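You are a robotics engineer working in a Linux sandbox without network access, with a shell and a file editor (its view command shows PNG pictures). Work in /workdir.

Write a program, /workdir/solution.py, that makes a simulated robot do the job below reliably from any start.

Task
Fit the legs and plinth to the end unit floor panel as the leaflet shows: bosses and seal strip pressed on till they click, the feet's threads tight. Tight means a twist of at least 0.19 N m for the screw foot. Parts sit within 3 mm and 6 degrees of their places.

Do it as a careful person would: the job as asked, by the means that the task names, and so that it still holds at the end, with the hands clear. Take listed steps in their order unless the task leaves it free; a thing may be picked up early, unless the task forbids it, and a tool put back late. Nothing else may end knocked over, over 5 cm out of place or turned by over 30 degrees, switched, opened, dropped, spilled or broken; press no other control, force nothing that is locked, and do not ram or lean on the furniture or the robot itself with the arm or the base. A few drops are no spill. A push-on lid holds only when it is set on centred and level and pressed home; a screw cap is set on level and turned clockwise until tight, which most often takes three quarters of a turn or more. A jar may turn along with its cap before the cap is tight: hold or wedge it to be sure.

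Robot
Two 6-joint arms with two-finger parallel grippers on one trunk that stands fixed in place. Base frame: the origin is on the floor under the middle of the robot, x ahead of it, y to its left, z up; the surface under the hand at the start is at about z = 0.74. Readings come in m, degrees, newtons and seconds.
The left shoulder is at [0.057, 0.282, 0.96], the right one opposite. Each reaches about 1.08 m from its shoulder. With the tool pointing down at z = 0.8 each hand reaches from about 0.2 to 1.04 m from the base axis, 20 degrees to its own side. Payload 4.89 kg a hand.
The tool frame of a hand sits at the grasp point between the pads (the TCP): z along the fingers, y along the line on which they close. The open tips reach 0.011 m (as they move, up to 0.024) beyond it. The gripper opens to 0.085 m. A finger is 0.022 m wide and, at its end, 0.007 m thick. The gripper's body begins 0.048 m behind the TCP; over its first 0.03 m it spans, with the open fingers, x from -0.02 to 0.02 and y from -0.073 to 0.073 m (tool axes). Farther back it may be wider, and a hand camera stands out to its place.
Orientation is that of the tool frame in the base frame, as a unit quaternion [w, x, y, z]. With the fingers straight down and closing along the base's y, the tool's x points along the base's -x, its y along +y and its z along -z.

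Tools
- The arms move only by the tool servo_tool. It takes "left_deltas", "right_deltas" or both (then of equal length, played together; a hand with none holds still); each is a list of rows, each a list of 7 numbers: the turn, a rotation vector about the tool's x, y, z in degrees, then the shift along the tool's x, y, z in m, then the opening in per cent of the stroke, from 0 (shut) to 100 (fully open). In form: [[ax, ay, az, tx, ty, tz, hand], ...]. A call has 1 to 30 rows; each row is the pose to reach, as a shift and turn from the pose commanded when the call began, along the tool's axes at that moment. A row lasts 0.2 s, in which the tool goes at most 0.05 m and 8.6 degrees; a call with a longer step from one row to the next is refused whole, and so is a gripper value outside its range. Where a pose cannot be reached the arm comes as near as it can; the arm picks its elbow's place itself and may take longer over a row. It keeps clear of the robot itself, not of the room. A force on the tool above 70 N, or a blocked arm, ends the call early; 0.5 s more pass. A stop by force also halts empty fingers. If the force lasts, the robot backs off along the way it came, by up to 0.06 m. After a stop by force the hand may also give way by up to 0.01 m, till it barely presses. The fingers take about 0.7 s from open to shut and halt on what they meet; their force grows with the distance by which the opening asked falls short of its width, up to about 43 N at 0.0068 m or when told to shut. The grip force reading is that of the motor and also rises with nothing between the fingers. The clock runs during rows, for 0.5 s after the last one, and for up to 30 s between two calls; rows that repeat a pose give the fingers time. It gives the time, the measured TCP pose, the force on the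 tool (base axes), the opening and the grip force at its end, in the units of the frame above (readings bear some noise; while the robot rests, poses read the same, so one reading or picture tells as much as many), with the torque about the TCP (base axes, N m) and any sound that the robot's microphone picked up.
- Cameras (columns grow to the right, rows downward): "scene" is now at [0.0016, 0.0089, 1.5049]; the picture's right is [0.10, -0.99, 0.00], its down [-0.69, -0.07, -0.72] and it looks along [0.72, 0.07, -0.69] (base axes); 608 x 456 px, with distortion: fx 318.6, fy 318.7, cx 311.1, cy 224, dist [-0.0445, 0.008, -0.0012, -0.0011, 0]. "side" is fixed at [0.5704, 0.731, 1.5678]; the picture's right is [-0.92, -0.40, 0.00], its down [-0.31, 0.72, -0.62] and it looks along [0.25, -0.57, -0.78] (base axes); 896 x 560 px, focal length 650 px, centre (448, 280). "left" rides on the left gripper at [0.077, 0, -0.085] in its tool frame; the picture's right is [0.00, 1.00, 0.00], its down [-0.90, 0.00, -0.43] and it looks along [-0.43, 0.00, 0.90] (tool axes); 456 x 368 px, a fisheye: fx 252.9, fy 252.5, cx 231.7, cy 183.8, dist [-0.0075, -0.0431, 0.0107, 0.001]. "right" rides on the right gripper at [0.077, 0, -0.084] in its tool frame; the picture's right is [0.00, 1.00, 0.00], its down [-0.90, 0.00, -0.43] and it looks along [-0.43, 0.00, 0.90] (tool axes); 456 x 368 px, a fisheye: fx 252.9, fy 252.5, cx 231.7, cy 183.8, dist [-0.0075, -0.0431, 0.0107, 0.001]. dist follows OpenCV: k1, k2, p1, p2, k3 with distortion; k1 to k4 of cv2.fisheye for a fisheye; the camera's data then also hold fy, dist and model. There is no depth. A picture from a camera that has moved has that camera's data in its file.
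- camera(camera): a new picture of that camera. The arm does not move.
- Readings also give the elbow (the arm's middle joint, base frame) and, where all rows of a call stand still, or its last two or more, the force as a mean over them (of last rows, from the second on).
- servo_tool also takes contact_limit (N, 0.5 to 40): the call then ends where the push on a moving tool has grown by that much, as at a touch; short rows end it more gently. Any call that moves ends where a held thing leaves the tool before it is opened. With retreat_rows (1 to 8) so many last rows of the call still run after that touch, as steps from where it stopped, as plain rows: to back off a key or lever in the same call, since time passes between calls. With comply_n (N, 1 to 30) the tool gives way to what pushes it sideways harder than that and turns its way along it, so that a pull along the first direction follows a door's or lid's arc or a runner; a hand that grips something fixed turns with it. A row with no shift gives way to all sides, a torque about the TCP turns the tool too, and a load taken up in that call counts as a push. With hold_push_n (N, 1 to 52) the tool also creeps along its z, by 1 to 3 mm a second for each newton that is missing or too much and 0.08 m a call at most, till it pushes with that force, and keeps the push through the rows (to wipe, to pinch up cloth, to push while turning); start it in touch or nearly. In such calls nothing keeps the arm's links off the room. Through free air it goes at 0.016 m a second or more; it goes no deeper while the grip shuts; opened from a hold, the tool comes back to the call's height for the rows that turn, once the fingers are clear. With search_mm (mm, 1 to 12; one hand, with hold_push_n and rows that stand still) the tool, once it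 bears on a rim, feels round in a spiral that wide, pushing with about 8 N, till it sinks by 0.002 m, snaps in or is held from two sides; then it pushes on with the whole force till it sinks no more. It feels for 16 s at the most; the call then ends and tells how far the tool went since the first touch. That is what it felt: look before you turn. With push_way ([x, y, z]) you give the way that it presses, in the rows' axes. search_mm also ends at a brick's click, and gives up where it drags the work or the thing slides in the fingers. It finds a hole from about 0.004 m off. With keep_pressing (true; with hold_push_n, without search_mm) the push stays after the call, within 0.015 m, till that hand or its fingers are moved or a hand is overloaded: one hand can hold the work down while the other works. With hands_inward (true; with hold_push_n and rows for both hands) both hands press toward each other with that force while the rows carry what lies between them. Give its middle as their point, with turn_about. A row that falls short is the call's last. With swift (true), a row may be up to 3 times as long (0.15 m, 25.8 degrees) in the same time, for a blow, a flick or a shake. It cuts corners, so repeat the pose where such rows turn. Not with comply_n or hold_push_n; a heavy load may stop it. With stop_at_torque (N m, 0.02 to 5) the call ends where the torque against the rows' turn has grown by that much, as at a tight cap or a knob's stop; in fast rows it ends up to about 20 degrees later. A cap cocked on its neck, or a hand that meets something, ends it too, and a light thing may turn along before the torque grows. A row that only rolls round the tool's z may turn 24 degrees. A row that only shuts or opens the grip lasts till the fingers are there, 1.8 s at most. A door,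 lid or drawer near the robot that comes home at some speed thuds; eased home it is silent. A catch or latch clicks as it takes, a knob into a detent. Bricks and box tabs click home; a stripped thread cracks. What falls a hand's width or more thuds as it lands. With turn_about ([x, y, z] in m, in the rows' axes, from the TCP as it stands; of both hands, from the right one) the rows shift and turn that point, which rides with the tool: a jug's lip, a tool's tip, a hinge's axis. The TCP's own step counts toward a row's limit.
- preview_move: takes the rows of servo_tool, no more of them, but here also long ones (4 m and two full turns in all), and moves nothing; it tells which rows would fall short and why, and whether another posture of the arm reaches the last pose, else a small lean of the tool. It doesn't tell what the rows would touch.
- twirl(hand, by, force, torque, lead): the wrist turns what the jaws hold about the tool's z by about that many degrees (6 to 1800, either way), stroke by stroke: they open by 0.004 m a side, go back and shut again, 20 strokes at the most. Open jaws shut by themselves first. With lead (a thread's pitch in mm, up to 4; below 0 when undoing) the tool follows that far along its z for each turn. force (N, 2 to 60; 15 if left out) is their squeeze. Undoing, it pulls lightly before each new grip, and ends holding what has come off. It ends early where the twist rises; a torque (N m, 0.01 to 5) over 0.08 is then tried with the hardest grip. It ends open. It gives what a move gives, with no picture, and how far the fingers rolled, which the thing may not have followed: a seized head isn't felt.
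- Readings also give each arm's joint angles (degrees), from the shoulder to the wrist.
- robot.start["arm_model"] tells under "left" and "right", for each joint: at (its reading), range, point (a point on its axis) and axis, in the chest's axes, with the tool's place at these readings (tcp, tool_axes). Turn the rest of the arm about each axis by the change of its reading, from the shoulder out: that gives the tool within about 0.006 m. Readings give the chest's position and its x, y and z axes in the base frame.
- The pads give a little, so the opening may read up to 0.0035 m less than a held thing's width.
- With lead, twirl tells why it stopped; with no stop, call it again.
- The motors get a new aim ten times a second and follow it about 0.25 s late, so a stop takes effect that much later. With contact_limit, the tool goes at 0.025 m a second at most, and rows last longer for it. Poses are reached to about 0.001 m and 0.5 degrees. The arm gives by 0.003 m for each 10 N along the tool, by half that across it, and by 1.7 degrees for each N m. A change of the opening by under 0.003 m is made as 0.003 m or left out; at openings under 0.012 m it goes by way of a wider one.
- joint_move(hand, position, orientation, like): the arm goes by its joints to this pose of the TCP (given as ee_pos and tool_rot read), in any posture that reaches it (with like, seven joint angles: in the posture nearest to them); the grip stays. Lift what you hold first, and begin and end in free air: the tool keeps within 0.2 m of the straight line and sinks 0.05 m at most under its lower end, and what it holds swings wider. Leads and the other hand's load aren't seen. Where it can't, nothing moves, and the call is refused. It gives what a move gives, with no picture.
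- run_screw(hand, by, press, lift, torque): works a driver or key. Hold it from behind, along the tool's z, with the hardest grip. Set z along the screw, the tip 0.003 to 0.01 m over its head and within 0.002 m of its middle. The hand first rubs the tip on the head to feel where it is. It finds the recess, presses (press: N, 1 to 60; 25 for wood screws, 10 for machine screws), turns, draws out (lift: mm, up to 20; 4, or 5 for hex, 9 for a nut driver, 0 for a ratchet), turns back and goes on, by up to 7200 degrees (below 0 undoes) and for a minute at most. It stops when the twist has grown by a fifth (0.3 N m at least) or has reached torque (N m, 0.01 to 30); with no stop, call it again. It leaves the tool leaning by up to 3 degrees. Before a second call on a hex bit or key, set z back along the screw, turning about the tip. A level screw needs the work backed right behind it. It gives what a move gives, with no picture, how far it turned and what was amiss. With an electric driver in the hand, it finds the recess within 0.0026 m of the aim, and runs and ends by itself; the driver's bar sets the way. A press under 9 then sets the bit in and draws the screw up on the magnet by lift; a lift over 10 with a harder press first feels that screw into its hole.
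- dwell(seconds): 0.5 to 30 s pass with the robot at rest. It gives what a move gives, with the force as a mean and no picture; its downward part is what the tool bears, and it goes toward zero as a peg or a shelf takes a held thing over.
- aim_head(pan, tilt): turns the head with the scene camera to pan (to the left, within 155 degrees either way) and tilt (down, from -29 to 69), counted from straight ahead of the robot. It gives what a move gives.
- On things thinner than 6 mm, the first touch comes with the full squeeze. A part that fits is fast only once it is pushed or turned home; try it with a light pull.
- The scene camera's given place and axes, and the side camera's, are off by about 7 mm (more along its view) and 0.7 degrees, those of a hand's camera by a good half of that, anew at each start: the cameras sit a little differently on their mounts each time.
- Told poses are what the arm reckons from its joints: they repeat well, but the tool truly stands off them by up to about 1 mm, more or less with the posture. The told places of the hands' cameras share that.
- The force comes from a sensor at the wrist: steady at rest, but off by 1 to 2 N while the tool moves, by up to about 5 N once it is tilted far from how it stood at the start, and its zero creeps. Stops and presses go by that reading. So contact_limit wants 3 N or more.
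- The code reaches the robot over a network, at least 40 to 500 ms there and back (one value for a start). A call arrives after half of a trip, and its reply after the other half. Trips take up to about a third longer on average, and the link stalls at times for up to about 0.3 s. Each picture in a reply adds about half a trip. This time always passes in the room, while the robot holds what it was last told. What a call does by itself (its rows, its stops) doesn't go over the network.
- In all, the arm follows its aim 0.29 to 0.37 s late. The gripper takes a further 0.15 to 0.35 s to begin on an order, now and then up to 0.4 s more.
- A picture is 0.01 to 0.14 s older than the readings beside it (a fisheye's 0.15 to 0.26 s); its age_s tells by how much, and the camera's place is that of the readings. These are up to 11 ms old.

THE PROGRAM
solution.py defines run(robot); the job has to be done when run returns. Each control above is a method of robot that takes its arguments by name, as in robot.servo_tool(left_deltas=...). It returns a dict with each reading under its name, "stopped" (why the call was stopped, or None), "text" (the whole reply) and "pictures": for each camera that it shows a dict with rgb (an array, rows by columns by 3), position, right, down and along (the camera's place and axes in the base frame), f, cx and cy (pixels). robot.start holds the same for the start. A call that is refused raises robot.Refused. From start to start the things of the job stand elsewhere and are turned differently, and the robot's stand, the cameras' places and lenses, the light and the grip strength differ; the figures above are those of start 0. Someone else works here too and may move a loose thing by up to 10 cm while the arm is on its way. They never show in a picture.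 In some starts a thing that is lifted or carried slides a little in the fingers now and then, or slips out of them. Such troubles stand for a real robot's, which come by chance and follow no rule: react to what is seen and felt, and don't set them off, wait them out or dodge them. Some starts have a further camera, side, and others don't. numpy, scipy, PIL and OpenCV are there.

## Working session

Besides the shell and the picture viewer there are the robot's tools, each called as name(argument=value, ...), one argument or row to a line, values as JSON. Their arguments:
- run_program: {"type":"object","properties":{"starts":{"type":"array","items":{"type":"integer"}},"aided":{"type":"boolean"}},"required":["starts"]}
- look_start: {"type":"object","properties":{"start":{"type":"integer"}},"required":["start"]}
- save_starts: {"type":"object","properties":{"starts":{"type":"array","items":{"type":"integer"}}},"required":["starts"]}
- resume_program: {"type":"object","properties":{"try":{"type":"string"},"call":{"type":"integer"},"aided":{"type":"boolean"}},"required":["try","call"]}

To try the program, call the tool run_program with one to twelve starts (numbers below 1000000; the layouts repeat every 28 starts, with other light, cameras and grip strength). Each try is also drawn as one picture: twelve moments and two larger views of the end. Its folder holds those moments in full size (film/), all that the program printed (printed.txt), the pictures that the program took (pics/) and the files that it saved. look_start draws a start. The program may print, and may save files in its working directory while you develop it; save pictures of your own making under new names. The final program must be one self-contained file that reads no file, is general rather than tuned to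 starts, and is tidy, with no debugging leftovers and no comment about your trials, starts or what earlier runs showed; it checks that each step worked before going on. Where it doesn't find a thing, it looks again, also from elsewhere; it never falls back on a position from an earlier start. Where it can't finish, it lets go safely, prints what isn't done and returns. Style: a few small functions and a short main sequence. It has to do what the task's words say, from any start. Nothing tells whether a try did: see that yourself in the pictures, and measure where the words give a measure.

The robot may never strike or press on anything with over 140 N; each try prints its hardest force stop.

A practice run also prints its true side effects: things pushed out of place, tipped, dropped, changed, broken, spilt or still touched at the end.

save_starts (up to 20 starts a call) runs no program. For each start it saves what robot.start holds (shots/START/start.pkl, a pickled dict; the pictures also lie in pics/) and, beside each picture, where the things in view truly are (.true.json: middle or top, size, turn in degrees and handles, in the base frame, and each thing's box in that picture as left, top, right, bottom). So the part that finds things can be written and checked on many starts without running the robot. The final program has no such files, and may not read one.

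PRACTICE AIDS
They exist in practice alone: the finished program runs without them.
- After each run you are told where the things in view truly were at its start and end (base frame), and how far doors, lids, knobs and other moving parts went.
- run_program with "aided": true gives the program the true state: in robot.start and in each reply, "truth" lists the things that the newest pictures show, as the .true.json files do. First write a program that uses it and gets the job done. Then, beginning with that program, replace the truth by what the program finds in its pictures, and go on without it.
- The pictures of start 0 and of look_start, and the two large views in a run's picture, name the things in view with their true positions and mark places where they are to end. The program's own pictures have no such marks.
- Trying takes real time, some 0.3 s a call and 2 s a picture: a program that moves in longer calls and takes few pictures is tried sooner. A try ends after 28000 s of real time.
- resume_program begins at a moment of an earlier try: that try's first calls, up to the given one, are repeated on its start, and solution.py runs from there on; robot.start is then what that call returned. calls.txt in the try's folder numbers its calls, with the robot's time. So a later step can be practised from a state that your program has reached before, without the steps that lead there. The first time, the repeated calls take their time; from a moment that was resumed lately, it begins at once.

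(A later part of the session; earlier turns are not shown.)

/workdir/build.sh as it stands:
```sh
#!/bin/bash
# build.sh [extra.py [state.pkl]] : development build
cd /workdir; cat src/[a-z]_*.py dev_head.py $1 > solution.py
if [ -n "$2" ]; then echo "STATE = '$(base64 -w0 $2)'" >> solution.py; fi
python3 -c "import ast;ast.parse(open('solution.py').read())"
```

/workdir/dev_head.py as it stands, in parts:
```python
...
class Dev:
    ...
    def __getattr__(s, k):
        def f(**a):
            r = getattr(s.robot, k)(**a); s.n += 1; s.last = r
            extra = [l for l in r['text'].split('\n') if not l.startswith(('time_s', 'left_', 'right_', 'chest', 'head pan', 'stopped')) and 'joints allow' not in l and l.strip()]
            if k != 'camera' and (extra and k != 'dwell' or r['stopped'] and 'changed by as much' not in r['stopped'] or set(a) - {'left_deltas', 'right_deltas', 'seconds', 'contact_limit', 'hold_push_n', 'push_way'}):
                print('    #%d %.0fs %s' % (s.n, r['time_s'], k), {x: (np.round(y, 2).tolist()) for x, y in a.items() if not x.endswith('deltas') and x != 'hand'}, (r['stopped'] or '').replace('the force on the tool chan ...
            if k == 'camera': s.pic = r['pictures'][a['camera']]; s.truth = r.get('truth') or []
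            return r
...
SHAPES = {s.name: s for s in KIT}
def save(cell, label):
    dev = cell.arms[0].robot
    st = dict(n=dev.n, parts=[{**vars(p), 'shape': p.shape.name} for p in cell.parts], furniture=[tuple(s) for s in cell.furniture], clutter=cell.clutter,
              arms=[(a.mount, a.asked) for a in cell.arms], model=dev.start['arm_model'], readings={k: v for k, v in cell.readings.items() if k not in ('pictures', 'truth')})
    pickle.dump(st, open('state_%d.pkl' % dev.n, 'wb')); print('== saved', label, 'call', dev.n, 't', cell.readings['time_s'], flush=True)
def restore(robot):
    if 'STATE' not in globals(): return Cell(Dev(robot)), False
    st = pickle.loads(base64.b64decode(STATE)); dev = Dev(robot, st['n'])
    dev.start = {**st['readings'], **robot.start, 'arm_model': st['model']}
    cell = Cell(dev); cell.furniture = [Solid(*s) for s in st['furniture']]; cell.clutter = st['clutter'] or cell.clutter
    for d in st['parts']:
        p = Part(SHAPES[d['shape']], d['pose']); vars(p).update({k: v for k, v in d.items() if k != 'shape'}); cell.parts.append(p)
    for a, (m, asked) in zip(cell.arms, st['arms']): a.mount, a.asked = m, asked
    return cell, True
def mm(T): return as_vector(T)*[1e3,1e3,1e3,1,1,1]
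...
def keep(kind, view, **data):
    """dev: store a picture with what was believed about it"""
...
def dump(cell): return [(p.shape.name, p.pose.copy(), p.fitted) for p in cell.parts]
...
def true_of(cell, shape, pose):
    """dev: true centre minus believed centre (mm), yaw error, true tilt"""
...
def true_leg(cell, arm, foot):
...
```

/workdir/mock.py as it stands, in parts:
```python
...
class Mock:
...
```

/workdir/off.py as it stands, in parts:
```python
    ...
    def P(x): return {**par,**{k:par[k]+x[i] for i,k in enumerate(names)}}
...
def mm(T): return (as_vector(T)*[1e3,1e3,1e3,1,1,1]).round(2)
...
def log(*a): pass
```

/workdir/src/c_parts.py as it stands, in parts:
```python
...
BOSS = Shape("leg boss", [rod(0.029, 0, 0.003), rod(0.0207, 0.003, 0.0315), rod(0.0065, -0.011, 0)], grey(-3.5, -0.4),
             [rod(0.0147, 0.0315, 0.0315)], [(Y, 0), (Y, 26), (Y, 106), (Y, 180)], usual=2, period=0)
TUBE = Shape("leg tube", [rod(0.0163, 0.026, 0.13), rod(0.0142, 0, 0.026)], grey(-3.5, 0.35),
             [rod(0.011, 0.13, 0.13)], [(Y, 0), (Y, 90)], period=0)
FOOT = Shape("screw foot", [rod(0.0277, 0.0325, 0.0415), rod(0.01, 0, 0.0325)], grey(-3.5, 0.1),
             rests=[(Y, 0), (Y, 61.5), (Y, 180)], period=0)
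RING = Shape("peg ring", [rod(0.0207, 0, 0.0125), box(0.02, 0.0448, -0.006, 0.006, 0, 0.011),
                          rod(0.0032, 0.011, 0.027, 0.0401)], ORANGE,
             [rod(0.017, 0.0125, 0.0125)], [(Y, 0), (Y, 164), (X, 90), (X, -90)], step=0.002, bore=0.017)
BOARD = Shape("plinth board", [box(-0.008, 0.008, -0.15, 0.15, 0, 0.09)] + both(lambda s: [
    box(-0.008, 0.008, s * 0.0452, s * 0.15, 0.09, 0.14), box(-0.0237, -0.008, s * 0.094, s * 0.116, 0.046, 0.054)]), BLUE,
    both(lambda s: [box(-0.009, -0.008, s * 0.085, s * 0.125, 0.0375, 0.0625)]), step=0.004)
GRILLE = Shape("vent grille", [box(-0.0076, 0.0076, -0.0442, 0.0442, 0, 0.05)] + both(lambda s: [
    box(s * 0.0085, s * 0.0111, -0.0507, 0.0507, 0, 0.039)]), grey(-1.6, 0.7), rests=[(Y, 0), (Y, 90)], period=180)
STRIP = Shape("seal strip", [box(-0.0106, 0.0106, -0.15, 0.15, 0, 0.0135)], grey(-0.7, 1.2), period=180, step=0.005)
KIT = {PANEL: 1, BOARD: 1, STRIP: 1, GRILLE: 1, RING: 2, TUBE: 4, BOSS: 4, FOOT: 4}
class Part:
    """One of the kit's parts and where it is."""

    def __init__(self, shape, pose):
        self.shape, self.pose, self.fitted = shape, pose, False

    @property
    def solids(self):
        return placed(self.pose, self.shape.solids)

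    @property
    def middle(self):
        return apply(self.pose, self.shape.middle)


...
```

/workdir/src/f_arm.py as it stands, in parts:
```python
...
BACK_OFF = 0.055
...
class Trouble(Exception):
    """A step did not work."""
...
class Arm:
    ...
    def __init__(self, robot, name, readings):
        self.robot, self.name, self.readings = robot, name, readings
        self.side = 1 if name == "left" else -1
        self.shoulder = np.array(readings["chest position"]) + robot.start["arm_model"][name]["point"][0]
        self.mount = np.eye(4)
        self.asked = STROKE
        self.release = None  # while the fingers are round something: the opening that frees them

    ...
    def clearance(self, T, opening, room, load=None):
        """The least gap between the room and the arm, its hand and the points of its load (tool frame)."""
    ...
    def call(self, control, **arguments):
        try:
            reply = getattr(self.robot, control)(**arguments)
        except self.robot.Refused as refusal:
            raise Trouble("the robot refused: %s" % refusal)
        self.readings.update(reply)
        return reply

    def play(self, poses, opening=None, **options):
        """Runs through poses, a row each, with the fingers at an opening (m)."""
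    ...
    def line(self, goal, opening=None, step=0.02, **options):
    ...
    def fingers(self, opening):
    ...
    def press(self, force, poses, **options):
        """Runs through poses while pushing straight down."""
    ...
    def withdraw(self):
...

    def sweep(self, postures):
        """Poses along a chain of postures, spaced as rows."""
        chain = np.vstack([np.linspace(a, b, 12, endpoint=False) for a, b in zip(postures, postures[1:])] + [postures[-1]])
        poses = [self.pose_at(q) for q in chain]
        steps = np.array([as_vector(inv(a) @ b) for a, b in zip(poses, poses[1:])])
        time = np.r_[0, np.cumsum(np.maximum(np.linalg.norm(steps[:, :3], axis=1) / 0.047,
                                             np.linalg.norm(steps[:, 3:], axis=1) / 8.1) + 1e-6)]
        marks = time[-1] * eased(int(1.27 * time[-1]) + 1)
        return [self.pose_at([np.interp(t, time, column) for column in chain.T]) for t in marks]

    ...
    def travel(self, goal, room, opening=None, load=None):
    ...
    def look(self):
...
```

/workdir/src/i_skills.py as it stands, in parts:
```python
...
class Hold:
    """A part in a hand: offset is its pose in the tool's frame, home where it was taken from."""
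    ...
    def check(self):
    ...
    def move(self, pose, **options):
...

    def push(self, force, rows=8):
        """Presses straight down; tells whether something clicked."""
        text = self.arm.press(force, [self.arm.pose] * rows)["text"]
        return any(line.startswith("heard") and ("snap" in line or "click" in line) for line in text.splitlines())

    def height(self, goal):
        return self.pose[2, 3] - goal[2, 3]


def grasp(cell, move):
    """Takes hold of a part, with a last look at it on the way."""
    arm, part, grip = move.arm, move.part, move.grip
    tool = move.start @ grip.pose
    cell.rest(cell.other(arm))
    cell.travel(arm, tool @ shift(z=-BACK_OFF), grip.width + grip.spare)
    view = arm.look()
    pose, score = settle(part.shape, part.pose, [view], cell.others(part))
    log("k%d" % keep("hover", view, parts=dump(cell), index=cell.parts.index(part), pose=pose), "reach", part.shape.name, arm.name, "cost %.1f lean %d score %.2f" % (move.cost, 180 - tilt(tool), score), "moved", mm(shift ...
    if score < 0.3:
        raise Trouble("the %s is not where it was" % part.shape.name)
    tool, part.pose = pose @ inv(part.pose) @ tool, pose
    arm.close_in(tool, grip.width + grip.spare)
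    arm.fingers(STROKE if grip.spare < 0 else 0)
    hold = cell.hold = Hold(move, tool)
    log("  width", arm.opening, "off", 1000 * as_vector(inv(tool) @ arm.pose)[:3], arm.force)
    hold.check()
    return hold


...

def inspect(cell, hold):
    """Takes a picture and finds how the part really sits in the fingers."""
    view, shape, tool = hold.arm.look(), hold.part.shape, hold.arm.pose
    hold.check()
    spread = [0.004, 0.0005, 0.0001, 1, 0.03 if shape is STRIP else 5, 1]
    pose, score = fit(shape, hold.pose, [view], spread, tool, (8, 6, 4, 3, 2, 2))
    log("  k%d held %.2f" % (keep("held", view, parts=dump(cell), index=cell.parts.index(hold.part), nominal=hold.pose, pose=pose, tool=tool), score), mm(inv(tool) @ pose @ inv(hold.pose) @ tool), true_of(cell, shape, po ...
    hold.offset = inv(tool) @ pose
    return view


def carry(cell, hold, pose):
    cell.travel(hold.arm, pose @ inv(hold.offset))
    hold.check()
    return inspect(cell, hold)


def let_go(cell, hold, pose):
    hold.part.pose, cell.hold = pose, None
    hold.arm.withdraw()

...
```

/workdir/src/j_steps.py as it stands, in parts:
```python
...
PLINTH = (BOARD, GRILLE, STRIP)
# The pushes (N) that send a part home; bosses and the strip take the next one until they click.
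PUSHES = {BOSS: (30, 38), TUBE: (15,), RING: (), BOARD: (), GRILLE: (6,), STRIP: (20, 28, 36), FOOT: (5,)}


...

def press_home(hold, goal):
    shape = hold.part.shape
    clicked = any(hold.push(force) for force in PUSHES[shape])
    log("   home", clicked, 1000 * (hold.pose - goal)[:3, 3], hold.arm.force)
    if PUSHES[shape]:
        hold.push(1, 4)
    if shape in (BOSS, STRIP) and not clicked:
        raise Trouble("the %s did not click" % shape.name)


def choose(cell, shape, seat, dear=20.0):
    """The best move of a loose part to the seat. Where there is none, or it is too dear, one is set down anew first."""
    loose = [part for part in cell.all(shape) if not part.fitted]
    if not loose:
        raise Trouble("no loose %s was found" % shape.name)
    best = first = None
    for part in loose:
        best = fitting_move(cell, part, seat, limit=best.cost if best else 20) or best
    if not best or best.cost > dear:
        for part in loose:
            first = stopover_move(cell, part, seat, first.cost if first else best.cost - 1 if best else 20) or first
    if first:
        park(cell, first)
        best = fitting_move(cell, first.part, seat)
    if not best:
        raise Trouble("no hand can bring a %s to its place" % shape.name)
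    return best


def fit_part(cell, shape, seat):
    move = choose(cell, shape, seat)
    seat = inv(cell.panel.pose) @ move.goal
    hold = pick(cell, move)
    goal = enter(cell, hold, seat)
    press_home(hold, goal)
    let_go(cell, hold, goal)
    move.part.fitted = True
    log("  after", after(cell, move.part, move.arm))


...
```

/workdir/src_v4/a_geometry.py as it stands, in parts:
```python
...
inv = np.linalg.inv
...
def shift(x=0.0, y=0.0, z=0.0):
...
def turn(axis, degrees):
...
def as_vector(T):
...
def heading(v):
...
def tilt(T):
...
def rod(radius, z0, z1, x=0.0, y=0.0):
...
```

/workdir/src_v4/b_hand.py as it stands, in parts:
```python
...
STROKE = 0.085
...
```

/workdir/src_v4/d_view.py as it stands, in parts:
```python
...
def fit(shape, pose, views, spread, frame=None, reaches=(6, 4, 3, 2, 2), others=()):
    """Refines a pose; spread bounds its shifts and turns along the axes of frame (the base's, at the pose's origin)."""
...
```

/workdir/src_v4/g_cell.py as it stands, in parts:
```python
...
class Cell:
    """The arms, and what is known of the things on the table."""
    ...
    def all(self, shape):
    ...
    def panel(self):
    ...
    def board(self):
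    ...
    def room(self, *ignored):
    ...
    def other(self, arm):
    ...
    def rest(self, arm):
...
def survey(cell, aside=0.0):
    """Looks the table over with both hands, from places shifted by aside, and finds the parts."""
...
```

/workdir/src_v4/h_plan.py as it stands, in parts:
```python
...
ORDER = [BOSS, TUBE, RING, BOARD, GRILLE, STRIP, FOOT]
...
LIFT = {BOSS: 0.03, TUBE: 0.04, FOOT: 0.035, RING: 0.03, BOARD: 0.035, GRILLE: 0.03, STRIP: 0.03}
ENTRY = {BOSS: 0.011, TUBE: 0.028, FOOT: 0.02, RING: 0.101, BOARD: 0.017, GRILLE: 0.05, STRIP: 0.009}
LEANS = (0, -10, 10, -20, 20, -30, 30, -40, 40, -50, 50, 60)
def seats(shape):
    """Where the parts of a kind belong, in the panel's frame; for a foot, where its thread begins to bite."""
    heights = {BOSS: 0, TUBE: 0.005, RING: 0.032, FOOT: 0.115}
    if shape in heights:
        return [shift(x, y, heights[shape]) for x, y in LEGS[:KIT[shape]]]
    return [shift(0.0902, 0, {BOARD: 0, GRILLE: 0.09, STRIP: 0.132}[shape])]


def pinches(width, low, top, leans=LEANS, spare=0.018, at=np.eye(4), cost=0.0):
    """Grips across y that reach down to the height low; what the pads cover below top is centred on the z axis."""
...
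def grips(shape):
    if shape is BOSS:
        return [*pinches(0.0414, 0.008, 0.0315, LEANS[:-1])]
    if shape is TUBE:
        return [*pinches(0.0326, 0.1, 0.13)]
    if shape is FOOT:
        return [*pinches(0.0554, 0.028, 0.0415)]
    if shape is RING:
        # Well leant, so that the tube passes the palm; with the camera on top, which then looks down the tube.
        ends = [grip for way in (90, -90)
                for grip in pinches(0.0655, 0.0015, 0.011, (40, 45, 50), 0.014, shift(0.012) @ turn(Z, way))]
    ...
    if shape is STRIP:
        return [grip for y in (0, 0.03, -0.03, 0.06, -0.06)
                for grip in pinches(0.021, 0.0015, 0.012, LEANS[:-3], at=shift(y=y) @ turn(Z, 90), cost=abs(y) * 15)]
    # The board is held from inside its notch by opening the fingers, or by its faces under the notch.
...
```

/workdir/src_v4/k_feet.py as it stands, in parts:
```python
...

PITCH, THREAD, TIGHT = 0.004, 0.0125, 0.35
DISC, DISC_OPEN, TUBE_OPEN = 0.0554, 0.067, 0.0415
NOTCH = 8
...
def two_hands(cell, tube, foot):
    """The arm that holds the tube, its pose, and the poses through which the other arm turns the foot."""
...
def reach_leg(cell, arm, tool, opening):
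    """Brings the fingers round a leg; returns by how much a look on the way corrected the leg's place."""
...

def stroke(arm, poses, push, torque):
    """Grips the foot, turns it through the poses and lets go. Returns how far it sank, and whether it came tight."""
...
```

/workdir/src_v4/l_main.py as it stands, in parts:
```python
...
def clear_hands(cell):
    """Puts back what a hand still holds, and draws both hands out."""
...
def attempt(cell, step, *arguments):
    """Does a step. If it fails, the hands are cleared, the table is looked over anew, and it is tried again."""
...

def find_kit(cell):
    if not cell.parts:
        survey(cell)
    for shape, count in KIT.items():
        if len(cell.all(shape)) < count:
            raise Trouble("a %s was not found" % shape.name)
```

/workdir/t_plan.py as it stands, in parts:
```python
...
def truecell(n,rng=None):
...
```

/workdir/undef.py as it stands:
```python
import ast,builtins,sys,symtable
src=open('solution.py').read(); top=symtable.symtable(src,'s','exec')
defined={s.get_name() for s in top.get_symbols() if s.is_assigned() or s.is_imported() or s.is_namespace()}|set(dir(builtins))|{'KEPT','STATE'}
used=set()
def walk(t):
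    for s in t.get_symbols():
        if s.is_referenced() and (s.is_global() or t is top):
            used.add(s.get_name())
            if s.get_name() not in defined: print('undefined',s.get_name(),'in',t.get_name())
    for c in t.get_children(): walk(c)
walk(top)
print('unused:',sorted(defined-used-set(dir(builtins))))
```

```bash
cd /workdir && python3 - <<'EOF'
def sub(f,a,b):
    s=open(f).read(); assert s.count(a)==1,(f,a,s.count(a)); open(f,'w').write(s.replace(a,b))
def cut(f,a,b,new):
    s=open(f).read(); i=s.index(a); j=s.index(b,i) if b else len(s); open(f,'w').write(s[:i]+new+s[j:])
sub('src/c_parts.py','[rod(0.0277, 0.0325, 0.0415), rod(0.01, 0, 0.0325)]','[rod(0.0277, 0.0325, 0.0415), rod(0.01, 0, 0.0325)]')
sub('src/h_plan.py','FOOT: 0.115}','FOOT: 0.114}')
sub('src/h_plan.py','FOOT: 0.02, RING: 0.101','FOOT: 0.021, RING: 0.101')
sub('src/h_plan.py','pinches(0.021, 0.0015, 0.012,','pinches(0.021, 0.0015, 0.0135,')
sub('src/f_arm.py','''        self.asked = STROKE
''','''        self.asked, self.clicked = STROKE, False
''')
sub('src/f_arm.py','''        self.readings.update(reply)
''','''        self.readings.update(reply)
        heard = " ".join(line for line in reply["text"].splitlines() if line.startswith("heard"))
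        self.clicked |= "snap" in heard or "click" in heard
''')
sub('src/f_arm.py','''    @property
    def twist(self):
        return self.readings[self.name + "_torque"][2]
''','''    def twist(self, point):
        """The torque on the tool about the upright axis through a point."""
        return self.readings[self.name + "_torque"][2] + np.cross(self.pose[:3, 3] - point, self.force)[2]
''')
cut('src/i_skills.py','    def push(self','    def height','''    def push(self, force, rows=8):
        self.arm.press(force, [self.arm.pose] * rows)
        self.check()

''')
cut('src/i_skills.py','def inspect','def carry','''def inspect(cell, hold):
    """Takes a picture and finds how the part really sits in the fingers; it may have slid or tipped in them."""
    view, shape, tool = hold.arm.look(), hold.part.shape, hold.arm.pose
    hold.check()
    spread = [0.004, 0.0005, 0.0001, 1, 0.03 if shape is STRIP else 5, 1]
    best, most = fit(shape, hold.pose, [view], spread, tool, (8, 6, 4, 3, 2, 2))
    log("  k%d held %.2f" % (keep("held", view, parts=dump(cell), index=cell.parts.index(hold.part), nominal=hold.pose, pose=best, tool=tool), most), mm(inv(tool) @ best @ inv(hold.pose) @ tool), true_of(cell, shape, best))
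    for x, z, tip in itertools.product((0, 0.005, -0.005), (0, 0.004, 0.008, -0.004), (0, 8, -8)):
        start = tool @ shift(x, 0, z) @ turn(Y, tip) @ hold.offset
        pose, score = fit(shape, start, [view], [0.003, 0.0005, 0.003, 1, 4, 1], tool, (5, 3, 2, 2))
        slide = as_vector(inv(tool) @ pose @ inv(hold.offset))
        score -= 0.05 + 10 * np.linalg.norm(slide[:3]) + 0.003 * np.linalg.norm(slide[3:])
        if score > most:
            best, most = pose, score
            log("    SLID? %.2f" % most, mm(inv(tool) @ best @ inv(hold.offset)), true_of(cell, shape, best))
    hold.offset = inv(tool) @ best
    return view


''')
sub('src/i_skills.py','''    hold = cell.hold = Hold(move, tool)
''','''    hold = cell.hold = Hold(move, tool)
    arm.clicked = False
''')
sub('src/j_steps.py','''# The pushes (N) that send a part home; bosses and the strip take the next one until they click.
PUSHES = {BOSS: (30, 38), TUBE: (15,), RING: (), BOARD: (), GRILLE: (6,), STRIP: (20, 28, 36), FOOT: (5,)}
''','''# The pushes (N) that send a part home; bosses and the strip take the next one until they click.
PUSHES = {BOSS: (30, 38), TUBE: (15,), RING: (), BOARD: (), GRILLE: (6,), STRIP: (30,), FOOT: (5,)}
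''')
cut('src/j_steps.py','def press_home','def choose','''def press_home(hold):
    """Pushes the part into its seat. The strip clicks only where its ends are flush, so it is tried along the board."""
    shape, arm, start = hold.part.shape, hold.arm, hold.pose
    for along in (0, 2, -2, 4, -4, 6, -6, 8, -8, 10, -10) if shape is STRIP else (0,):
        if along and not arm.clicked:
            hold.move(shift(z=0.003) @ hold.pose)
            hold.move(start @ shift(0, along / 1000, 0.003))
            hold.move(start @ shift(0, along / 1000, -0.004), contact_limit=4)
        for force in PUSHES[shape]:
            if not arm.clicked:
                hold.push(force)
                log("   home", along, arm.clicked, 1000 * (hold.pose - start)[:3, 3], arm.force)
                hold.push(1, 4)
    if shape in (BOSS, STRIP) and not arm.clicked:
        raise Trouble("the %s did not click" % shape.name)


''')
sub('src/j_steps.py','''    if not best:
        raise Trouble("no hand can bring a %s to its place" % shape.name)
    return best
''','''    return best
''')
sub('src/j_steps.py','''    if not loose:
        raise Trouble("no loose %s was found" % shape.name)
''','')
sub('src/j_steps.py','''    move = choose(cell, shape, seat)
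''','''    move = choose(cell, shape, seat)
    if not move:
        raise Trouble("no %s was found that a hand can bring to its place" % shape.name)
''')
sub('src/j_steps.py','press_home(hold, goal)','press_home(hold)')
cut('src/k_feet.py','PITCH, THREAD','def sweep','''PITCH, THREAD = 0.003, 0.009
FIRM, TIGHT = 0.5, 0.3  # N m: the twist that a foot is turned to, and the least that will do if the fingers slip
DISC, DISC_OPEN, SHAFT, SHAFT_OPEN = 0.0554, 0.067, 0.0326, 0.0415
NOTCH = 8


''')
s=open('src/k_feet.py').read().replace('TUBE_OPEN','SHAFT_OPEN'); open('src/k_feet.py','w').write(s)
cut('src/k_feet.py','def stroke',None,'''def squeeze(arm, width):
    arm.fingers(0)
    if abs(arm.opening - width) > 0.004:
        raise Trouble("the leg is not in the fingers of the %s hand" % arm.name)


def hurried(arm, poses, way):
    """The poses of a stroke; an upright hand only rolls, and may do that in fewer rows."""
    if tilt(poses[0]) < 178:
        return poses[1:]
    angles = np.linspace(0, way * NOTCH * (len(poses) - 1), len(poses) // 3 + 3)
    return [arm.pose @ turn(Z, angle) for angle in angles[1:]]


def leg_part(cell, shape, seat):
    spot = (cell.panel.pose @ seat)[:2, 3]
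    return min((part for part in cell.all(shape) if part.fitted), key=lambda part: np.linalg.norm(part.pose[:2, 3] - spot))


def run_down(cell, seat):
    """Turns a foot down its thread with one hand; a push keeps the tube from turning along until the thread ends."""
    foot, end = leg_part(cell, FOOT, seat), shift(z=-THREAD) @ seat
    arm, poses = max(((arm, sweep(arm, cell.panel.pose @ end, cell.room(foot))) for arm in cell.arms), key=lambda pair: len(pair[1]))
    log("  run down", arm.name, len(poses), "lean %d" % (180 - tilt(poses[0])) if poses else "")
    if len(poses) < 4:
        raise Trouble("no hand can turn a foot")
    left = (inv(cell.panel.pose @ end) @ foot.pose)[2, 3]
    cell.rest(cell.other(arm))
    change = reach_leg(cell, arm, shift(z=left) @ poses[0], DISC_OPEN)
    notches = int((left / PITCH + 0.25) * 360 / NOTCH)
    while notches > 0:
        stroke = [change @ shift(z=left) @ T for T in poses[:notches + 1]]
        arm.play(stroke[:1])
        squeeze(arm, DISC)
        arm.press(22, hurried(arm, stroke, 1))
        arm.press(1, [arm.pose] * 3)
        log("    left %.1f sank %.1f" % (1000 * left, 1000 * (stroke[0] - arm.pose)[2, 3]), arm.force)
        arm.fingers(DISC_OPEN)
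        notches -= len(stroke) - 1
        left = max(0, left - PITCH * (len(stroke) - 1) * NOTCH / 360)
        foot.pose = cell.panel.pose @ shift(z=left) @ end
        if notches > 0:
            arm.play(hurried(arm, stroke[::-1], -1))
    arm.withdraw()


def wring(holder, turner, axis, degrees):
    """Turns a foot in small steps until both hands feel it firm; returns the twist after each step."""
    squeeze(turner, DISC)
    start, zeros = turner.pose, (turner.twist(axis), holder.twist(axis))
    twists, angle = [0], 0
    while angle < degrees and twists[-1] < FIRM:
        angle = min(degrees, angle + (2 if twists[-1] > 0.12 else 4))
        turner.play([shift(*axis) @ turn(Z, -angle) @ shift(*-axis) @ start] * 2)
        twists.append(min(turner.twist(axis) - zeros[0], zeros[1] - holder.twist(axis)))
        log("      %d %.2f %.2f" % (angle, turner.twist(axis) - zeros[0], zeros[1] - holder.twist(axis)), turner.force)
    turner.fingers(DISC_OPEN)
    return twists[1:]


def tighten(cell, seat):
    """One hand holds the tube while the other turns the foot tight."""
    tube, foot = leg_part(cell, TUBE, seat), leg_part(cell, FOOT, seat)
    holder, hold, poses = two_hands(cell, tube, foot)
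    turner = cell.other(holder)
    cell.rest(turner)
    change = reach_leg(cell, holder, hold, SHAFT_OPEN)
    squeeze(holder, SHAFT)
    change = reach_leg(cell, turner, change @ poses[0], DISC_OPEN) @ change
    for stroke in range(15):
        twists = wring(holder, turner, foot.pose[:3, 3], NOTCH * (len(poses) - 1))
        log("    wrung", true_leg(cell, turner, foot))
        if twists[-1] >= FIRM or stroke > 0 and np.median(twists) >= TIGHT:
            break
        turner.line(change @ poses[0])
    else:
        raise Trouble("a foot does not come tight")
    turner.withdraw()
    cell.rest(turner)
    holder.withdraw()
''')
cut('src/l_main.py','def find_kit',None,'''def find_kit(cell):
    for aside in (0, 0.03):
        if len(cell.parts) < sum(KIT.values()):
            survey(cell, aside)
    if not cell.all(BOARD):
        raise Trouble("the plinth board was not found")


def steps():
    """The job in the leaflet's order: what is done, by which function, and with what."""
    yield "find the parts", find_kit
    for shape in ORDER:
        if shape is TUBE:
            yield from (("lay the %s ready" % late.name, choose, late, seats(late)[0], 5) for late in (STRIP, GRILLE))
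        for number, seat in enumerate(seats(shape), 1):
            name = shape.name + (" %d" % number if KIT[shape] > 1 else "")
            yield "fit " + name, fit_part, shape, seat
            if shape is FOOT:
                yield "screw in " + name, run_down, seat
                yield "tighten " + name, tighten, seat
    yield "centre the plinth", centre_board


def run(robot):
    cell, todo = Cell(robot), list(steps())
    try:
        while todo:
            attempt(cell, *todo[0][1:])
            todo.pop(0)
        print("The legs and the plinth are fitted.")
    except Trouble as trouble:
        print("Gave up, as %s. Not done: %s." % (trouble, ", ".join(step[0] for step in todo)))
    try:
        clear_hands(cell)
        for arm in cell.arms:
            cell.rest(arm)
    except Trouble as trouble:
        print("While clearing the hands:", trouble)
''')
sub('dev_head.py',"def save(cell, label):","def save(cell, label, step=0):")
sub('dev_head.py',"st = dict(n=dev.n,","st = dict(n=dev.n, step=step,")
sub('dev_head.py',"return Cell(Dev(robot)), False","return Cell(Dev(robot)), 0")
sub('dev_head.py',"    return cell, True","    return cell, st.get('step', 0)")
sub('dev_head.py',"print('== saved', label, 'call', dev.n,","print('== saved', label, 'step', step, 'call', dev.n,")
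sub('dev_head.py',"extra and k != 'dwell' or","extra or")
sub('dev_head.py',"'contact_limit', 'hold_push_n', 'push_way'}","'contact_limit', 'hold_push_n', 'push_way'}")
EOF
cat > main2.py <<'EOF'
def run(robot):
    cell, first = restore(robot); todo = list(steps())
    try:
        for i in range(globals().get('FIRST', first), globals().get('LAST', len(todo))):
            attempt(cell, *todo[i][1:]); save(cell, todo[i][0], i + 1)
        print("ALL DONE")
    except Trouble as trouble:
        print("GAVE UP", trouble)
    clear_hands(cell)
    for arm in cell.arms: cell.rest(arm)
EOF
python3 -c "
from off import *
for i,s in enumerate(steps()): print(i,s[0],end='; ')"
cat t_turn.py; grep -n "extra" dev_head.py
```

```text
0 find the parts; 1 fit leg boss 1; 2 fit leg boss 2; 3 fit leg boss 3; 4 fit leg boss 4; 5 lay the seal strip ready; 6 lay the vent grille ready; 7 fit leg tube 1; 8 fit leg tube 2; 9 fit leg tube 3; 10 fit leg tube 4; 11 fit peg ring 1; 12 fit peg ring 2; 13 fit plinth board; 14 fit vent grille; 15 fit seal strip; 16 fit screw foot 1; 17 screw in screw foot 1; 18 tighten screw foot 1; 19 fit screw foot 2; 20 screw in screw foot 2; 21 tighten screw foot 2; 22 fit screw foot 3; 23 screw in screw foot 3; 24 tighten screw foot 3; 25 fit screw foot 4; 26 screw in screw foot 4; 27 tighten screw foot 4; 28 centre the plinth; from t_plan import *
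def longest(free):
    runs=[list(run) for ok,run in itertools.groupby(range(0,720,12),lambda w:w%360 in free) if ok]
    return max(runs,key=len,default=[])
if __name__=='__main__':
  for n in map(int,sys.argv[1:]):
    cell=truecell(n); P=cell.panel.pose; t0=time.time(); out=[]
    cell.parts=[cell.panel]+[Part(sh,P@s) for sh in ORDER[:-1] for s in seats(sh)]
    for tube,seat in zip(cell.all(TUBE),seats(FOOT)):
        foot=Part(FOOT,P@seat); cell.parts.append(foot)
        o='(%.2f %.2f)'%tuple(tube.pose[:2,3])
        for turner,holder in (cell.arms,cell.arms[::-1]):
            room=cell.room(foot); sweeps=[]
            for l in (0,-15,-30,-45,-55):
                g,=pinches(0.0554,0.032,0.0415,(l,),0.012); Ts={w:foot.pose@turn(Z,-w)@g.pose for w in range(0,360,12)}
                sweeps.append((l,{w:T for w,T in Ts.items() if turner.slack(T)>0.003 and turner.slack(shift(z=0.03)@T)>0.002 and turner.clearance(T,0.0674,room)>0.002}))
            o+='\n      %s turns free %s'%(turner.name[0],[(l,12*len(longest(f))) for l,f in sweeps]); room=cell.room(tube); res=[]
            for lean in (-45,-52,-60,-70,60,70):
              for low in (0.08,0.095,0.105):
                h=Grip(shift(z=low)@DOWN@turn(Y,lean)@shift(z=-0.0135),0.0326,0.009,0)
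                for way in range(0,360,5):
                    T=tube.pose@turn(Z,way)@h.pose; stops=[T,T@shift(z=-0.055)]
                    if min(holder.slack(S) for S in stops)<0.003: continue
                    gap=min(holder.clearance(S,0.0416,room) for S in stops)
                    if gap<0.003: continue
                    res.append((gap,lean,low,T))
            o+=' holds:%d'%len(res); fin=[]
            for gap,lean,low,T in sorted(res,key=lambda e:-min(e[0],0.008)+1e-4*abs(abs(e[1])-70)+0.01*e[2])[:25]:
                r=Room(holder.solids(T,0.033),cell.clutter)
                run,l=max(((longest({w for w,S in f.items() if turner.clearance(S,0.0674,r)>0.008}),l) for l,f in sweeps if len(longest(f))>2),key=lambda e:len(e[0]),default=([],0))
                fin.append((12*len(run),l,'hold',lean,round(1000*low),'hd%d'%heading(T[:3,2]),'gap%d'%(1000*gap)))
                if len(run)>27: break
            o+=' '+str(sorted(fin)[::-1][:2])
        out.append(o)
    print(n,'\n   '.join(out),round(time.time()-t0),flush=True)
10:            extra = [l for l in r['text'].split('\n') if not l.startswith(('time_s', 'left_', 'right_', 'chest', 'head pan', 'stopped')) and 'joints allow' not in l and l.strip()]
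11:            if k != 'camera' and (extra or r['stopped'] and 'changed by as much' not in r['stopped'] or set(a) - {'left_deltas', 'right_deltas', 'seconds', 'contact_limit', 'hold_push_n', 'push_way'}):
12:                print('    #%d %.0fs %s' % (s.n, r['time_s'], k), {x: (np.round(y, 2).tolist()) for x, y in a.items() if not x.endswith('deltas') and x != 'hand'}, (r['stopped'] or '').replace('the force on the tool changed by as much as was asked; the commanded pose now lies on the row'+chr(39)+'s line, as far along as the tool got', 'TOUCH'), ' / '.join(extra)[:400], flush=True)
```

```bash
cd /workdir && export OMP_NUM_THREADS=1 && sed -i "s/if k != 'camera' and (extra or/if k != 'camera' and (extra and (k != 'dwell' or 'heard' in str(extra)) or/" dev_head.py && nproc && cat > t_feet.py <<'EOF'
from t_plan import *
for n in map(int,sys.argv[1:]):
    cell=truecell(n); P=cell.panel.pose; out=[]
    cell.parts=[cell.panel]+[Part(sh,P@s) for sh in ORDER[:-1] for s in seats(sh)]
    for tube,seat in zip(cell.all(TUBE),seats(FOOT)):
        t0=time.time(); foot=Part(FOOT,P@shift(z=-THREAD)@seat); cell.parts.append(foot)
        arm,poses=max(((arm,sweep(arm,foot.pose,cell.room(foot))) for arm in cell.arms),key=lambda pair:len(pair[1]))
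        o='%s%d/%d'%(arm.name[0],180-tilt(poses[0]),len(poses)) if poses else 'XX'; t1=time.time()
        try:
            h,T,ps=two_hands(cell,tube,foot); t=cell.other(h)
            o+=' H%s%d g%.0f T%d/%d'%(h.name[0],180-tilt(T),1000*h.clearance(T,SHAFT_OPEN,cell.room(tube)),180-tilt(ps[0]),len(ps)); t2=time.time()
            for a in cell.arms: cell.rest(a)
            cell.travel(h,T@shift(z=-BACK_OFF),SHAFT_OPEN); h.line(T,SHAFT); cell.travel(t,ps[0]@shift(z=-BACK_OFF),DISC_OPEN); t.line(ps[-1]@shift(z=-BACK_OFF)); cell.rest(t); h.line(T@shift(z=-BACK_OFF),SHAFT_OPEN); cell.rest(h)
        except Trouble as e: o+=' XXX '+str(e); cell.readings.update(Mock(n).start); cell.arms[0].robot.d=dict(Mock(n).start)
        out.append(o+' %.0f+%.0fs'%(t1-t0,time.time()-t1))
    print(n,'(%.2f %.2f %d)'%(*P[:2,3],heading(P[:3,0])),' | '.join(out),flush=True)
EOF
(python3 t_feet.py $(seq 0 13) > f1.txt 2>&1 &) ; timeout 560 python3 t_feet.py $(seq 14 27) > f2.txt 2>&1; sleep 5; cat f1.txt f2.txt
```

```text
1
0 (0.79 0.13 178) l0/43 Hr67 g8 T0/6 0+9s | l0/43 Hl75 g11 T30/6 0+8s | l15/22 Hr52 g10 T15/6 1+9s | l0/43 Hl52 g12 T55/6 0+11s
1 (0.79 0.03 1) l0/43 Hr52 g4 T30/4 0+9s | r0/43 Hr67 g8 T30/6 0+8s | l0/43 Hl75 g17 T0/6 0+13s | l0/43 Hl75 g17 T0/6 0+14s
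2 (0.80 -0.05 0) l0/43 Hl52 g4 T30/4 0+11s | r0/43 Hr60 g5 T45/6 0+9s | l0/43 Hl75 g17 T0/6 0+12s | r0/43 Hl75 g17 T0/6 0+14s
3 (0.79 0.08 1) l0/43 Hr52 g4 T30/4 0+10s | r0/43 Hr67 g8 T15/6 0+8s | l0/43 Hl75 g17 T15/6 0+14s | l0/43 Hl75 g17 T0/6 0+14s
4 (0.80 0.15 0) l0/43 Hl60 g5 T55/6 0+9s | l0/43 Hr75 g11 T0/6 0+8s | l0/43 Hl75 g17 T15/6 0+13s | l0/43 Hl75 g17 T0/6 0+13s
5 (0.79 0.01 -1) l0/43 Hl60 g5 T30/4 0+8s | r0/43 Hr67 g8 T30/6 0+8s | l0/43 Hl75 g17 T0/6 0+13s | l0/43 Hl75 g17 T0/6 0+14s
6 (0.79 0.06 0) l0/43 Hl60 g5 T45/4 0+8s | r0/43 Hr67 g8 T15/6 0+7s | l0/43 Hl75 g17 T15/6 0+13s | l0/43 Hl75 g17 T0/6 0+14s
7 (0.81 0.17 178) l0/43 Hl60 g7 T15/6 0+8s | l0/43 Hl75 g8 T30/6 0+8s | l30/22 Hr52 g10 T30/6 1+10s | l0/43 Hl52 g12 T55/4 0+10s
8 (0.81 0.17 -2) l0/43 Hl60 g5 T55/5 0+8s | l0/43 Hr75 g11 T0/6 0+8s | l0/43 Hl75 g17 T30/5 0+13s | l0/43 Hl75 g17 T0/6 0+13s
9 (0.81 0.07 -6) l0/43 Hl60 g5 T45/6 0+8s | r0/43 Hr75 g11 T15/6 0+7s | l0/43 Hl75 g17 T15/6 0+12s | l0/43 Hl75 g17 T0/6 0+13s
10 (0.82 0.13 -2) l0/43 Hl60 g5 T55/6 0+8s | l15/21 Hr75 g11 T15/6 1+7s | l0/43 Hl75 g17 T30/6 0+13s | l0/43 Hl75 g17 T0/6 0+12s
11 (0.81 0.06 -3) l0/43 Hl60 g5 T45/6 0+8s | r0/43 Hr75 g11 T15/6 0+7s | l0/43 Hl75 g17 T15/6 0+12s | l0/43 Hl75 g17 T0/6 0+13s
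12 (0.81 0.17 -1) l0/43 Hl60 g5 T55/5 0+8s | l0/43 Hr75 g11 T0/6 0+7s | l0/43 Hl75 g17 T30/6 0+12s | l0/43 Hl75 g17 T0/6 0+12s
14 (0.80 -0.05 0) l0/43 Hl52 g4 T30/4 0+10s | r0/43 Hr60 g5 T45/6 0+8s | l0/43 Hl75 g17 T0/6 0+12s | r0/43 Hl75 g17 T0/6 0+14s
15 (0.81 -0.02 -4) l0/43 Hl60 g5 T30/4 0+8s | r0/43 Hr67 g8 T30/5 0+7s | l0/43 Hl75 g17 T0/6 0+12s | l0/43 Hl75 g17 T0/6 0+14s
16 (0.80 0.07 0) l0/43 Hr52 g2 T15/6 0+14s | r0/43 Hr67 g8 T30/6 0+7s | l0/43 Hl75 g17 T15/6 0+13s | l0/43 Hl75 g17 T0/6 0+14s
17 (0.80 0.01 1) l0/43 Hr52 g2 T15/6 0+15s | r0/43 Hr67 g8 T30/6 0+8s | l0/43 Hl75 g17 T0/6 0+13s | l0/43 Hl75 g17 T0/6 0+14s
18 (0.80 0.04 -1) l0/43 Hl60 g5 T45/4 0+8s | r0/43 Hr67 g8 T30/6 0+8s | l0/43 Hl75 g17 T15/6 0+13s | l0/43 Hl75 g17 T0/6 0+14s
19 (0.80 0.16 0) l0/43 Hl60 g5 T55/6 0+9s | l0/43 Hr75 g11 T0/6 0+8s | l0/43 Hl75 g17 T30/6 0+13s | l0/43 Hl75 g17 T0/6 0+13s
20 (0.81 0.03 0) l0/43 Hl60 g5 T45/4 0+8s | r0/43 Hr67 g8 T30/6 0+7s | l0/43 Hl75 g17 T15/6 0+12s | l0/43 Hl75 g17 T0/6 0+13s
21 (0.81 0.11 0) l0/43 Hl60 g5 T55/6 0+8s | l45/21 Hr75 g11 T15/6 1+7s | l0/43 Hl75 g17 T15/6 0+12s | l0/43 Hl75 g17 T0/6 0+13s
22 (0.83 0.08 178) l0/43 Hr67 g8 T0/6 0+8s | l0/43 Hl67 g7 T15/6 0+9s | r45/19 Hr52 g10 T55/4 1+9s | l0/43 Hl52 g12 T55/4 0+10s
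23 (0.79 0.05 0) l0/43 Hl60 g5 T45/4 0+8s | r0/43 Hr67 g8 T30/6 0+7s | l0/43 Hl75 g17 T15/6 0+13s | l0/43 Hl75 g17 T0/6 0+13s
24 (0.81 0.02 -1) l0/43 Hr52 g2 T0/5 0+14s | r0/43 Hr67 g8 T30/6 0+7s | l0/43 Hl75 g17 T15/6 0+12s | l0/43 Hl75 g17 T0/6 0+13s
25 (0.80 0.06 5) l0/43 Hr52 g4 T30/4 0+9s | r0/43 Hr67 g8 T30/6 0+7s | l0/43 Hl75 g17 T15/6 0+13s | l0/43 Hl75 g17 T0/6 0+13s
```

```bash
cd /workdir && ./build.sh main2.py && python3 undef.py
```

```text
unused: ['os', 'run', 'time', 'truth', 'wrap']
```

run_program(
  starts=[50,44],
  aided=true,
)

```text
start 50: the program ran to its end; ended at 1831 s after 839 calls; force stops 0; side effects: none; picture: runs/028_start50/film.png
truly, at the start (base frame, m): end unit floor panel middle [0.835, 0.077, 0.749], turned 89.0 degrees; leg tube middle [0.786, 0.42, 0.805], turned -8.0 degrees; leg tube middle [0.684, 0.283, 0.805], turned -90.0 degrees; leg tube middle [0.627, 0.388, 0.805], turned 154.0 degrees; leg tube middle [0.625, 0.309, 0.805], turned -70.0 degrees; plinth peg ring middle [0.666, -0.169, 0.755], turned -90.0 degrees; plinth peg ring middle [0.68, -0.246, 0.755], turned -93.0 degrees; notched plinth board middle [0.975, -0.05, 0.816], turned -90.0 degrees; plinth vent grille middle [0.97, 0.169, 0.765], turned 91.0 degrees; leg boss middle [0.854, 0.367, 0.768], turned -90.0 degrees; screw foot middle [0.858, -0.13, 0.761], turned -32.0 degrees; leg boss middle [0.854, 0.283, 0.768], turned -90.0 degrees; screw foot middle [0.824, -0.37, 0.761], turned -35.0 degrees; leg boss middle [0.936, 0.367, 0.768], turned -90.0 degrees; screw foot middle [0.906, -0.213, 0.761], turned -90.0 degrees; leg boss middle [0.936, 0.283, 0.768], turned -90.0 degrees
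truly, at the end (base frame, m): end unit floor panel middle [0.835, 0.077, 0.749], turned 89.0 degrees; leg tube middle [0.898, 0.181, 0.828], turned 159.0 degrees; leg tube middle [0.8, -0.028, 0.828], turned 146.0 degrees; leg tube middle [0.803, 0.182, 0.828], turned 14.0 degrees; leg tube middle [0.895, -0.029, 0.828], turned 154.0 degrees; plinth peg ring middle [0.791, 0.182, 0.806], turned 89.0 degrees; plinth peg ring middle [0.788, -0.028, 0.806], turned 89.0 degrees; notched plinth board middle [0.752, 0.078, 0.828], turned 89.0 degrees; plinth vent grille middle [0.744, 0.078, 0.873], turned 89.0 degrees; leg boss middle [0.803, 0.182, 0.769], turned -91.0 degrees; screw foot middle [0.8, -0.028, 0.884], turned -141.0 degrees; leg boss middle [0.898, 0.181, 0.769], turned -61.0 degrees; screw foot middle [0.895, -0.029, 0.884], turned -96.0 degrees; leg boss middle [0.8, -0.028, 0.769], turned -106.0 degrees; screw foot middle [0.803, 0.182, 0.884], turned -169.0 degrees; leg boss middle [0.895, -0.029, 0.769], turned -106.0 degrees
1 [1.9 -1.3 0.0]
      8 0.46 0.57 [1.1 -2.4 2.1]
      10 0.64 0.72 [0.9 -2.8 2.9]
    wrung [('tube', [-0.5, 1.5, -36.0], 154.0, 0), ('foot', [-0.5, 1.5, 20.0], -96.0, 0), ('boss', [0.5, 1.5, -95.0], -106.0, 0)]
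== saved tighten screw foot 3 step 25 call 703 t 1529.9
Trouble: no clear way for the right arm
panel still there? 0.80 [0.3 -1.0 0.2 -0.0 0.0 -0.3]
  still there? screw foot 0.78
  found True []
  found True []
  found True []
  found False []
  found False []
  found False []
k84 reach screw foot left cost 1.1 lean 30 score 0.68 moved [-0.7 -2.2 0.0 -0.0 0.0 0.0] at [698.5 -342.3 740.2] | true none
  width 0.0560 off [-0.9 0.3 0.2] [0.1 -1.9 -1.0]
  k85 held 0.77 [0.5 -0.6 0.0 0.0 -1.0 0.2] | true none
  k86 assembly 0.79 [-1.0 0.3 -1.0 0.0 -0.0 -0.1] | true [-0.2  1.  -0.4] yaw -0 tilt 0/0
   aim [0.0 0.0]
    touch [0.6 0.0 -0.2] [1.0 -1.2 -0.8]
   home 0 False [-0.3 -0.2 -0.2] [1.4 -1.3 5.2]
  after k87 0.86 [ 0.9  0.2 -0.7  0.1 -0.2  0. ] | true none t=1655
== saved fit screw foot 4 step 26 call 761 t 1654.7
  run down left 43 lean 0
  k88 assembly 0.73 [0.1 -0.4 0.1 0.1 0.0 -0.0] | true [-0.2  0.6 -0.5] yaw -0 tilt 0/0
    left 9.0 sank 3.1 [0.2 -1.8 2.5]
    left 6.2 sank 3.0 [0.9 -0.7 2.6]
    left 3.4 sank 3.2 [0.5 -1.8 2.7]
    left 0.6 sank 1.0 [-0.4 -0.9 2.6]
== saved screw in screw foot 4 step 27 call 797 t 1743.7
  holder left lean 52 heading -96 gap 11.9 turner lean 54 n 4
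  k89 assembly 0.70 [0.2 1.0 0.4 -0.0 -0.1 -0.0] | true [ 0.1  1.5 -0.9] yaw -0 tilt 0/0
  k90 assembly 0.68 [1.1 -3.1 0.1 0.0 0.1 -0.2] | true [ 1.2 -1.6 -1. ] yaw 0 tilt 0/0
      4 0.11 0.15 [-0.3 -0.3 -1.2]
      8 0.26 0.20 [-0.1 -1.8 -1.3]
      10 0.30 0.23 [0.8 -1.5 -1.0]
      12 0.24 0.15 [-2.0 -0.7 -1.2]
      14 0.34 0.24 [0.1 -0.9 -3.3]
      16 0.25 0.28 [-0.4 -1.4 -4.6]
      18 0.31 0.28 [-0.4 0.7 -4.2]
      20 0.35 0.29 [0.5 -0.4 -4.9]
      22 0.55 0.41 [0.5 -0.9 -4.0]
      24 0.28 0.28 [-0.4 -0.9 -5.8]
    wrung [('tube', [1.1, -1.5, -36.1], 164.0, 0), ('boss', [1.1, -1.5, -95.1], -61.0, 0)]
      4 0.51 0.37 [2.5 -2.0 1.0]
      6 0.60 0.56 [0.4 -0.8 1.1]
    wrung [('tube', [1.1, -1.5, -36.1], 159.0, 1), ('boss', [1.1, -1.5, -95.1], -61.0, 0)]
== saved tighten screw foot 4 step 28 call 832 t 1814.2
  k91 assembly 0.85 [-0.7 2.7 -0.4 -0.0 -0.1 0.2] | true [ 0.5  1.2 -0.7] yaw -0 tilt 0/0
  k[92, 93] board 0.78 [89.1 -0.7 -1.9 -0.2 0.0 0.0] | true [-1.1  0.6  1.3] yaw -0 tilt 0/0
== saved centre the plinth step 29 call 838 t 1825.0
ALL DONE

start 44: the program ran to its end; ended at 978 s after 480 calls; force stops 0; side effects: none; picture: runs/028_start44/film.png
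truly, at the start (base frame, m): end unit floor panel middle [0.804, 0.07, 0.749], turned -90.0 degrees; leg tube middle [0.747, 0.421, 0.805], turned -38.0 degrees; leg tube middle [0.624, 0.316, 0.805], turned -136.0 degrees; leg tube middle [0.97, 0.149, 0.805], turned 20.0 degrees; leg tube middle [0.644, 0.42, 0.805], turned -179.0 degrees; plinth peg ring middle [0.747, -0.33, 0.755], turned -71.0 degrees; plinth peg ring middle [0.706, -0.234, 0.755], turned -80.0 degrees; notched plinth board middle [0.975, -0.05, 0.816], turned -90.0 degrees; plinth vent grille middle [1.001, 0.314, 0.765], turned 89.0 degrees; leg boss middle [0.854, 0.367, 0.768], turned -90.0 degrees; screw foot middle [0.788, -0.151, 0.761], turned -31.0 degrees; leg boss middle [0.854, 0.283, 0.768], turned -90.0 degrees; screw foot middle [0.689, -0.148, 0.761], turned -110.0 degrees; leg boss middle [0.954, 0.429, 0.762], turned 11.0 degrees; screw foot middle [0.906, -0.213, 0.761], turned -90.0 degrees; leg boss middle [0.936, 0.283, 0.768], turned -90.0 degrees
truly, at the end (base frame, m): end unit floor panel middle [0.804, 0.07, 0.749], turned -90.0 degrees; leg tube middle [0.742, 0.175, 0.828], turned -128.0 degrees; leg tube middle [0.837, 0.174, 0.828], turned -151.0 degrees; leg tube middle [0.742, -0.036, 0.828], turned 20.0 degrees; leg tube middle [0.837, -0.035, 0.828], turned 91.0 degrees; plinth peg ring middle [0.747, -0.33, 0.755], turned -71.0 degrees; plinth peg ring middle [0.849, 0.175, 0.806], turned -90.0 degrees; notched plinth board middle [0.975, -0.05, 0.816], turned -90.0 degrees; plinth vent grille middle [1.001, 0.314, 0.765], turned 89.0 degrees; leg boss middle [0.838, 0.175, 0.769], turned -106.0 degrees; screw foot middle [0.788, -0.151, 0.761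], turned -31.0 degrees; leg boss middle [0.743, 0.175, 0.769], turned -90.0 degrees; screw foot middle [0.689, -0.148, 0.761], turned -110.0 degrees; leg boss middle [0.742, -0.035, 0.769], turned -90.0 degrees; screw foot middle [0.906, -0.213, 0.761], turned -90.0 degrees; leg boss middle [0.837, -0.035, 0.769], turned -90.0 degrees

  still there? screw foot 0.83
  still there? screw foot 0.72
  still there? peg ring 0.62
  still there? screw foot 0.66
  still there? seal strip 0.86
  still there? vent grille 0.33
  found True []
  found True []
  found True []
  found False []
  found False []
  found False []
k38 reach peg ring right cost 12.7 lean 39 score 0.68 moved [-0.2 -0.6 -0.0 0.0 0.0 -0.2] at [735.6 -334.7 740.3] | true [0.  0.8 1.2] yaw -0 tilt 0/0
Trouble: the right hand met something on its way in
panel still there? 0.68 [-0.3 0.2 0.0 -0.0 0.0 0.0]
  still there? plinth board 0.52
  still there? screw foot 0.78
  still there? screw foot 0.82
  still there? screw foot 0.69
  still there? peg ring 0.63
  still there? screw foot 0.68
  still there? seal strip 0.80
  found True []
  found True []
  found True []
  found False []
  found False []
  found False [('vent grille', np.float64(0.48), [0.704, 0.095, 0.769], 90)]
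k39 reach peg ring right cost 13.5 lean 40 score 0.64 moved [0.4 -0.3 -0.1 0.0 0.0 -0.7] at [736.0 -334.8 740.2] | true [-0.4  0.9  1.3] yaw 0 tilt 0/0
Trouble: the right hand met something on its way in
panel still there? 0.69 [0.5 0.2 0.0 -0.0 -0.0 -0.1]
  still there? plinth board 0.52
  still there? screw foot 0.79
  still there? screw foot 0.77
  still there? screw foot 0.70
  still there? peg ring 0.59
  still there? screw foot 0.68
  still there? seal strip 0.83
  still there? vent grille 0.35
  found True []
  found True []
  found True []
  found False []
  found False []
  found False [('vent grille', np.float64(0.34), [0.904, -0.031, 0.769], 90)]
k40 reach peg ring right cost 13.0 lean 40 score 0.63 moved [-0.0 -0.5 -0.0 0.0 0.0 -1.0] at [735.9 -334.8 740.1] | true [-0.3  1.   1.4] yaw 0 tilt 0/0
Trouble: the right hand met something on its way in
panel still there? 0.82 [0.0 0.2 0.0 0.0 -0.0 0.1]
  still there? plinth board 0.51
  still there? screw foot 0.75
  still there? screw foot 0.82
  still there? screw foot 0.76
  still there? peg ring 0.62
  still there? screw foot 0.66
  still there? seal strip 0.85
  still there? vent grille 0.36
  found True []
  found True []
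  found True []
  found False []
  found False []
  found False [('vent grille', np.float64(0.35), [1.043, 0.4, 0.769], 90)]
k41 reach peg ring right cost 12.6 lean 40 score 0.63 moved [0.1 -0.7 -0.0 -0.0 0.0 -0.6] at [735.8 -334.9 740.1] | true [-0.2  1.1  1.4] yaw 0 tilt 0/0
Trouble: the right hand met something on its way in
GAVE UP the right hand met something on its way in
```

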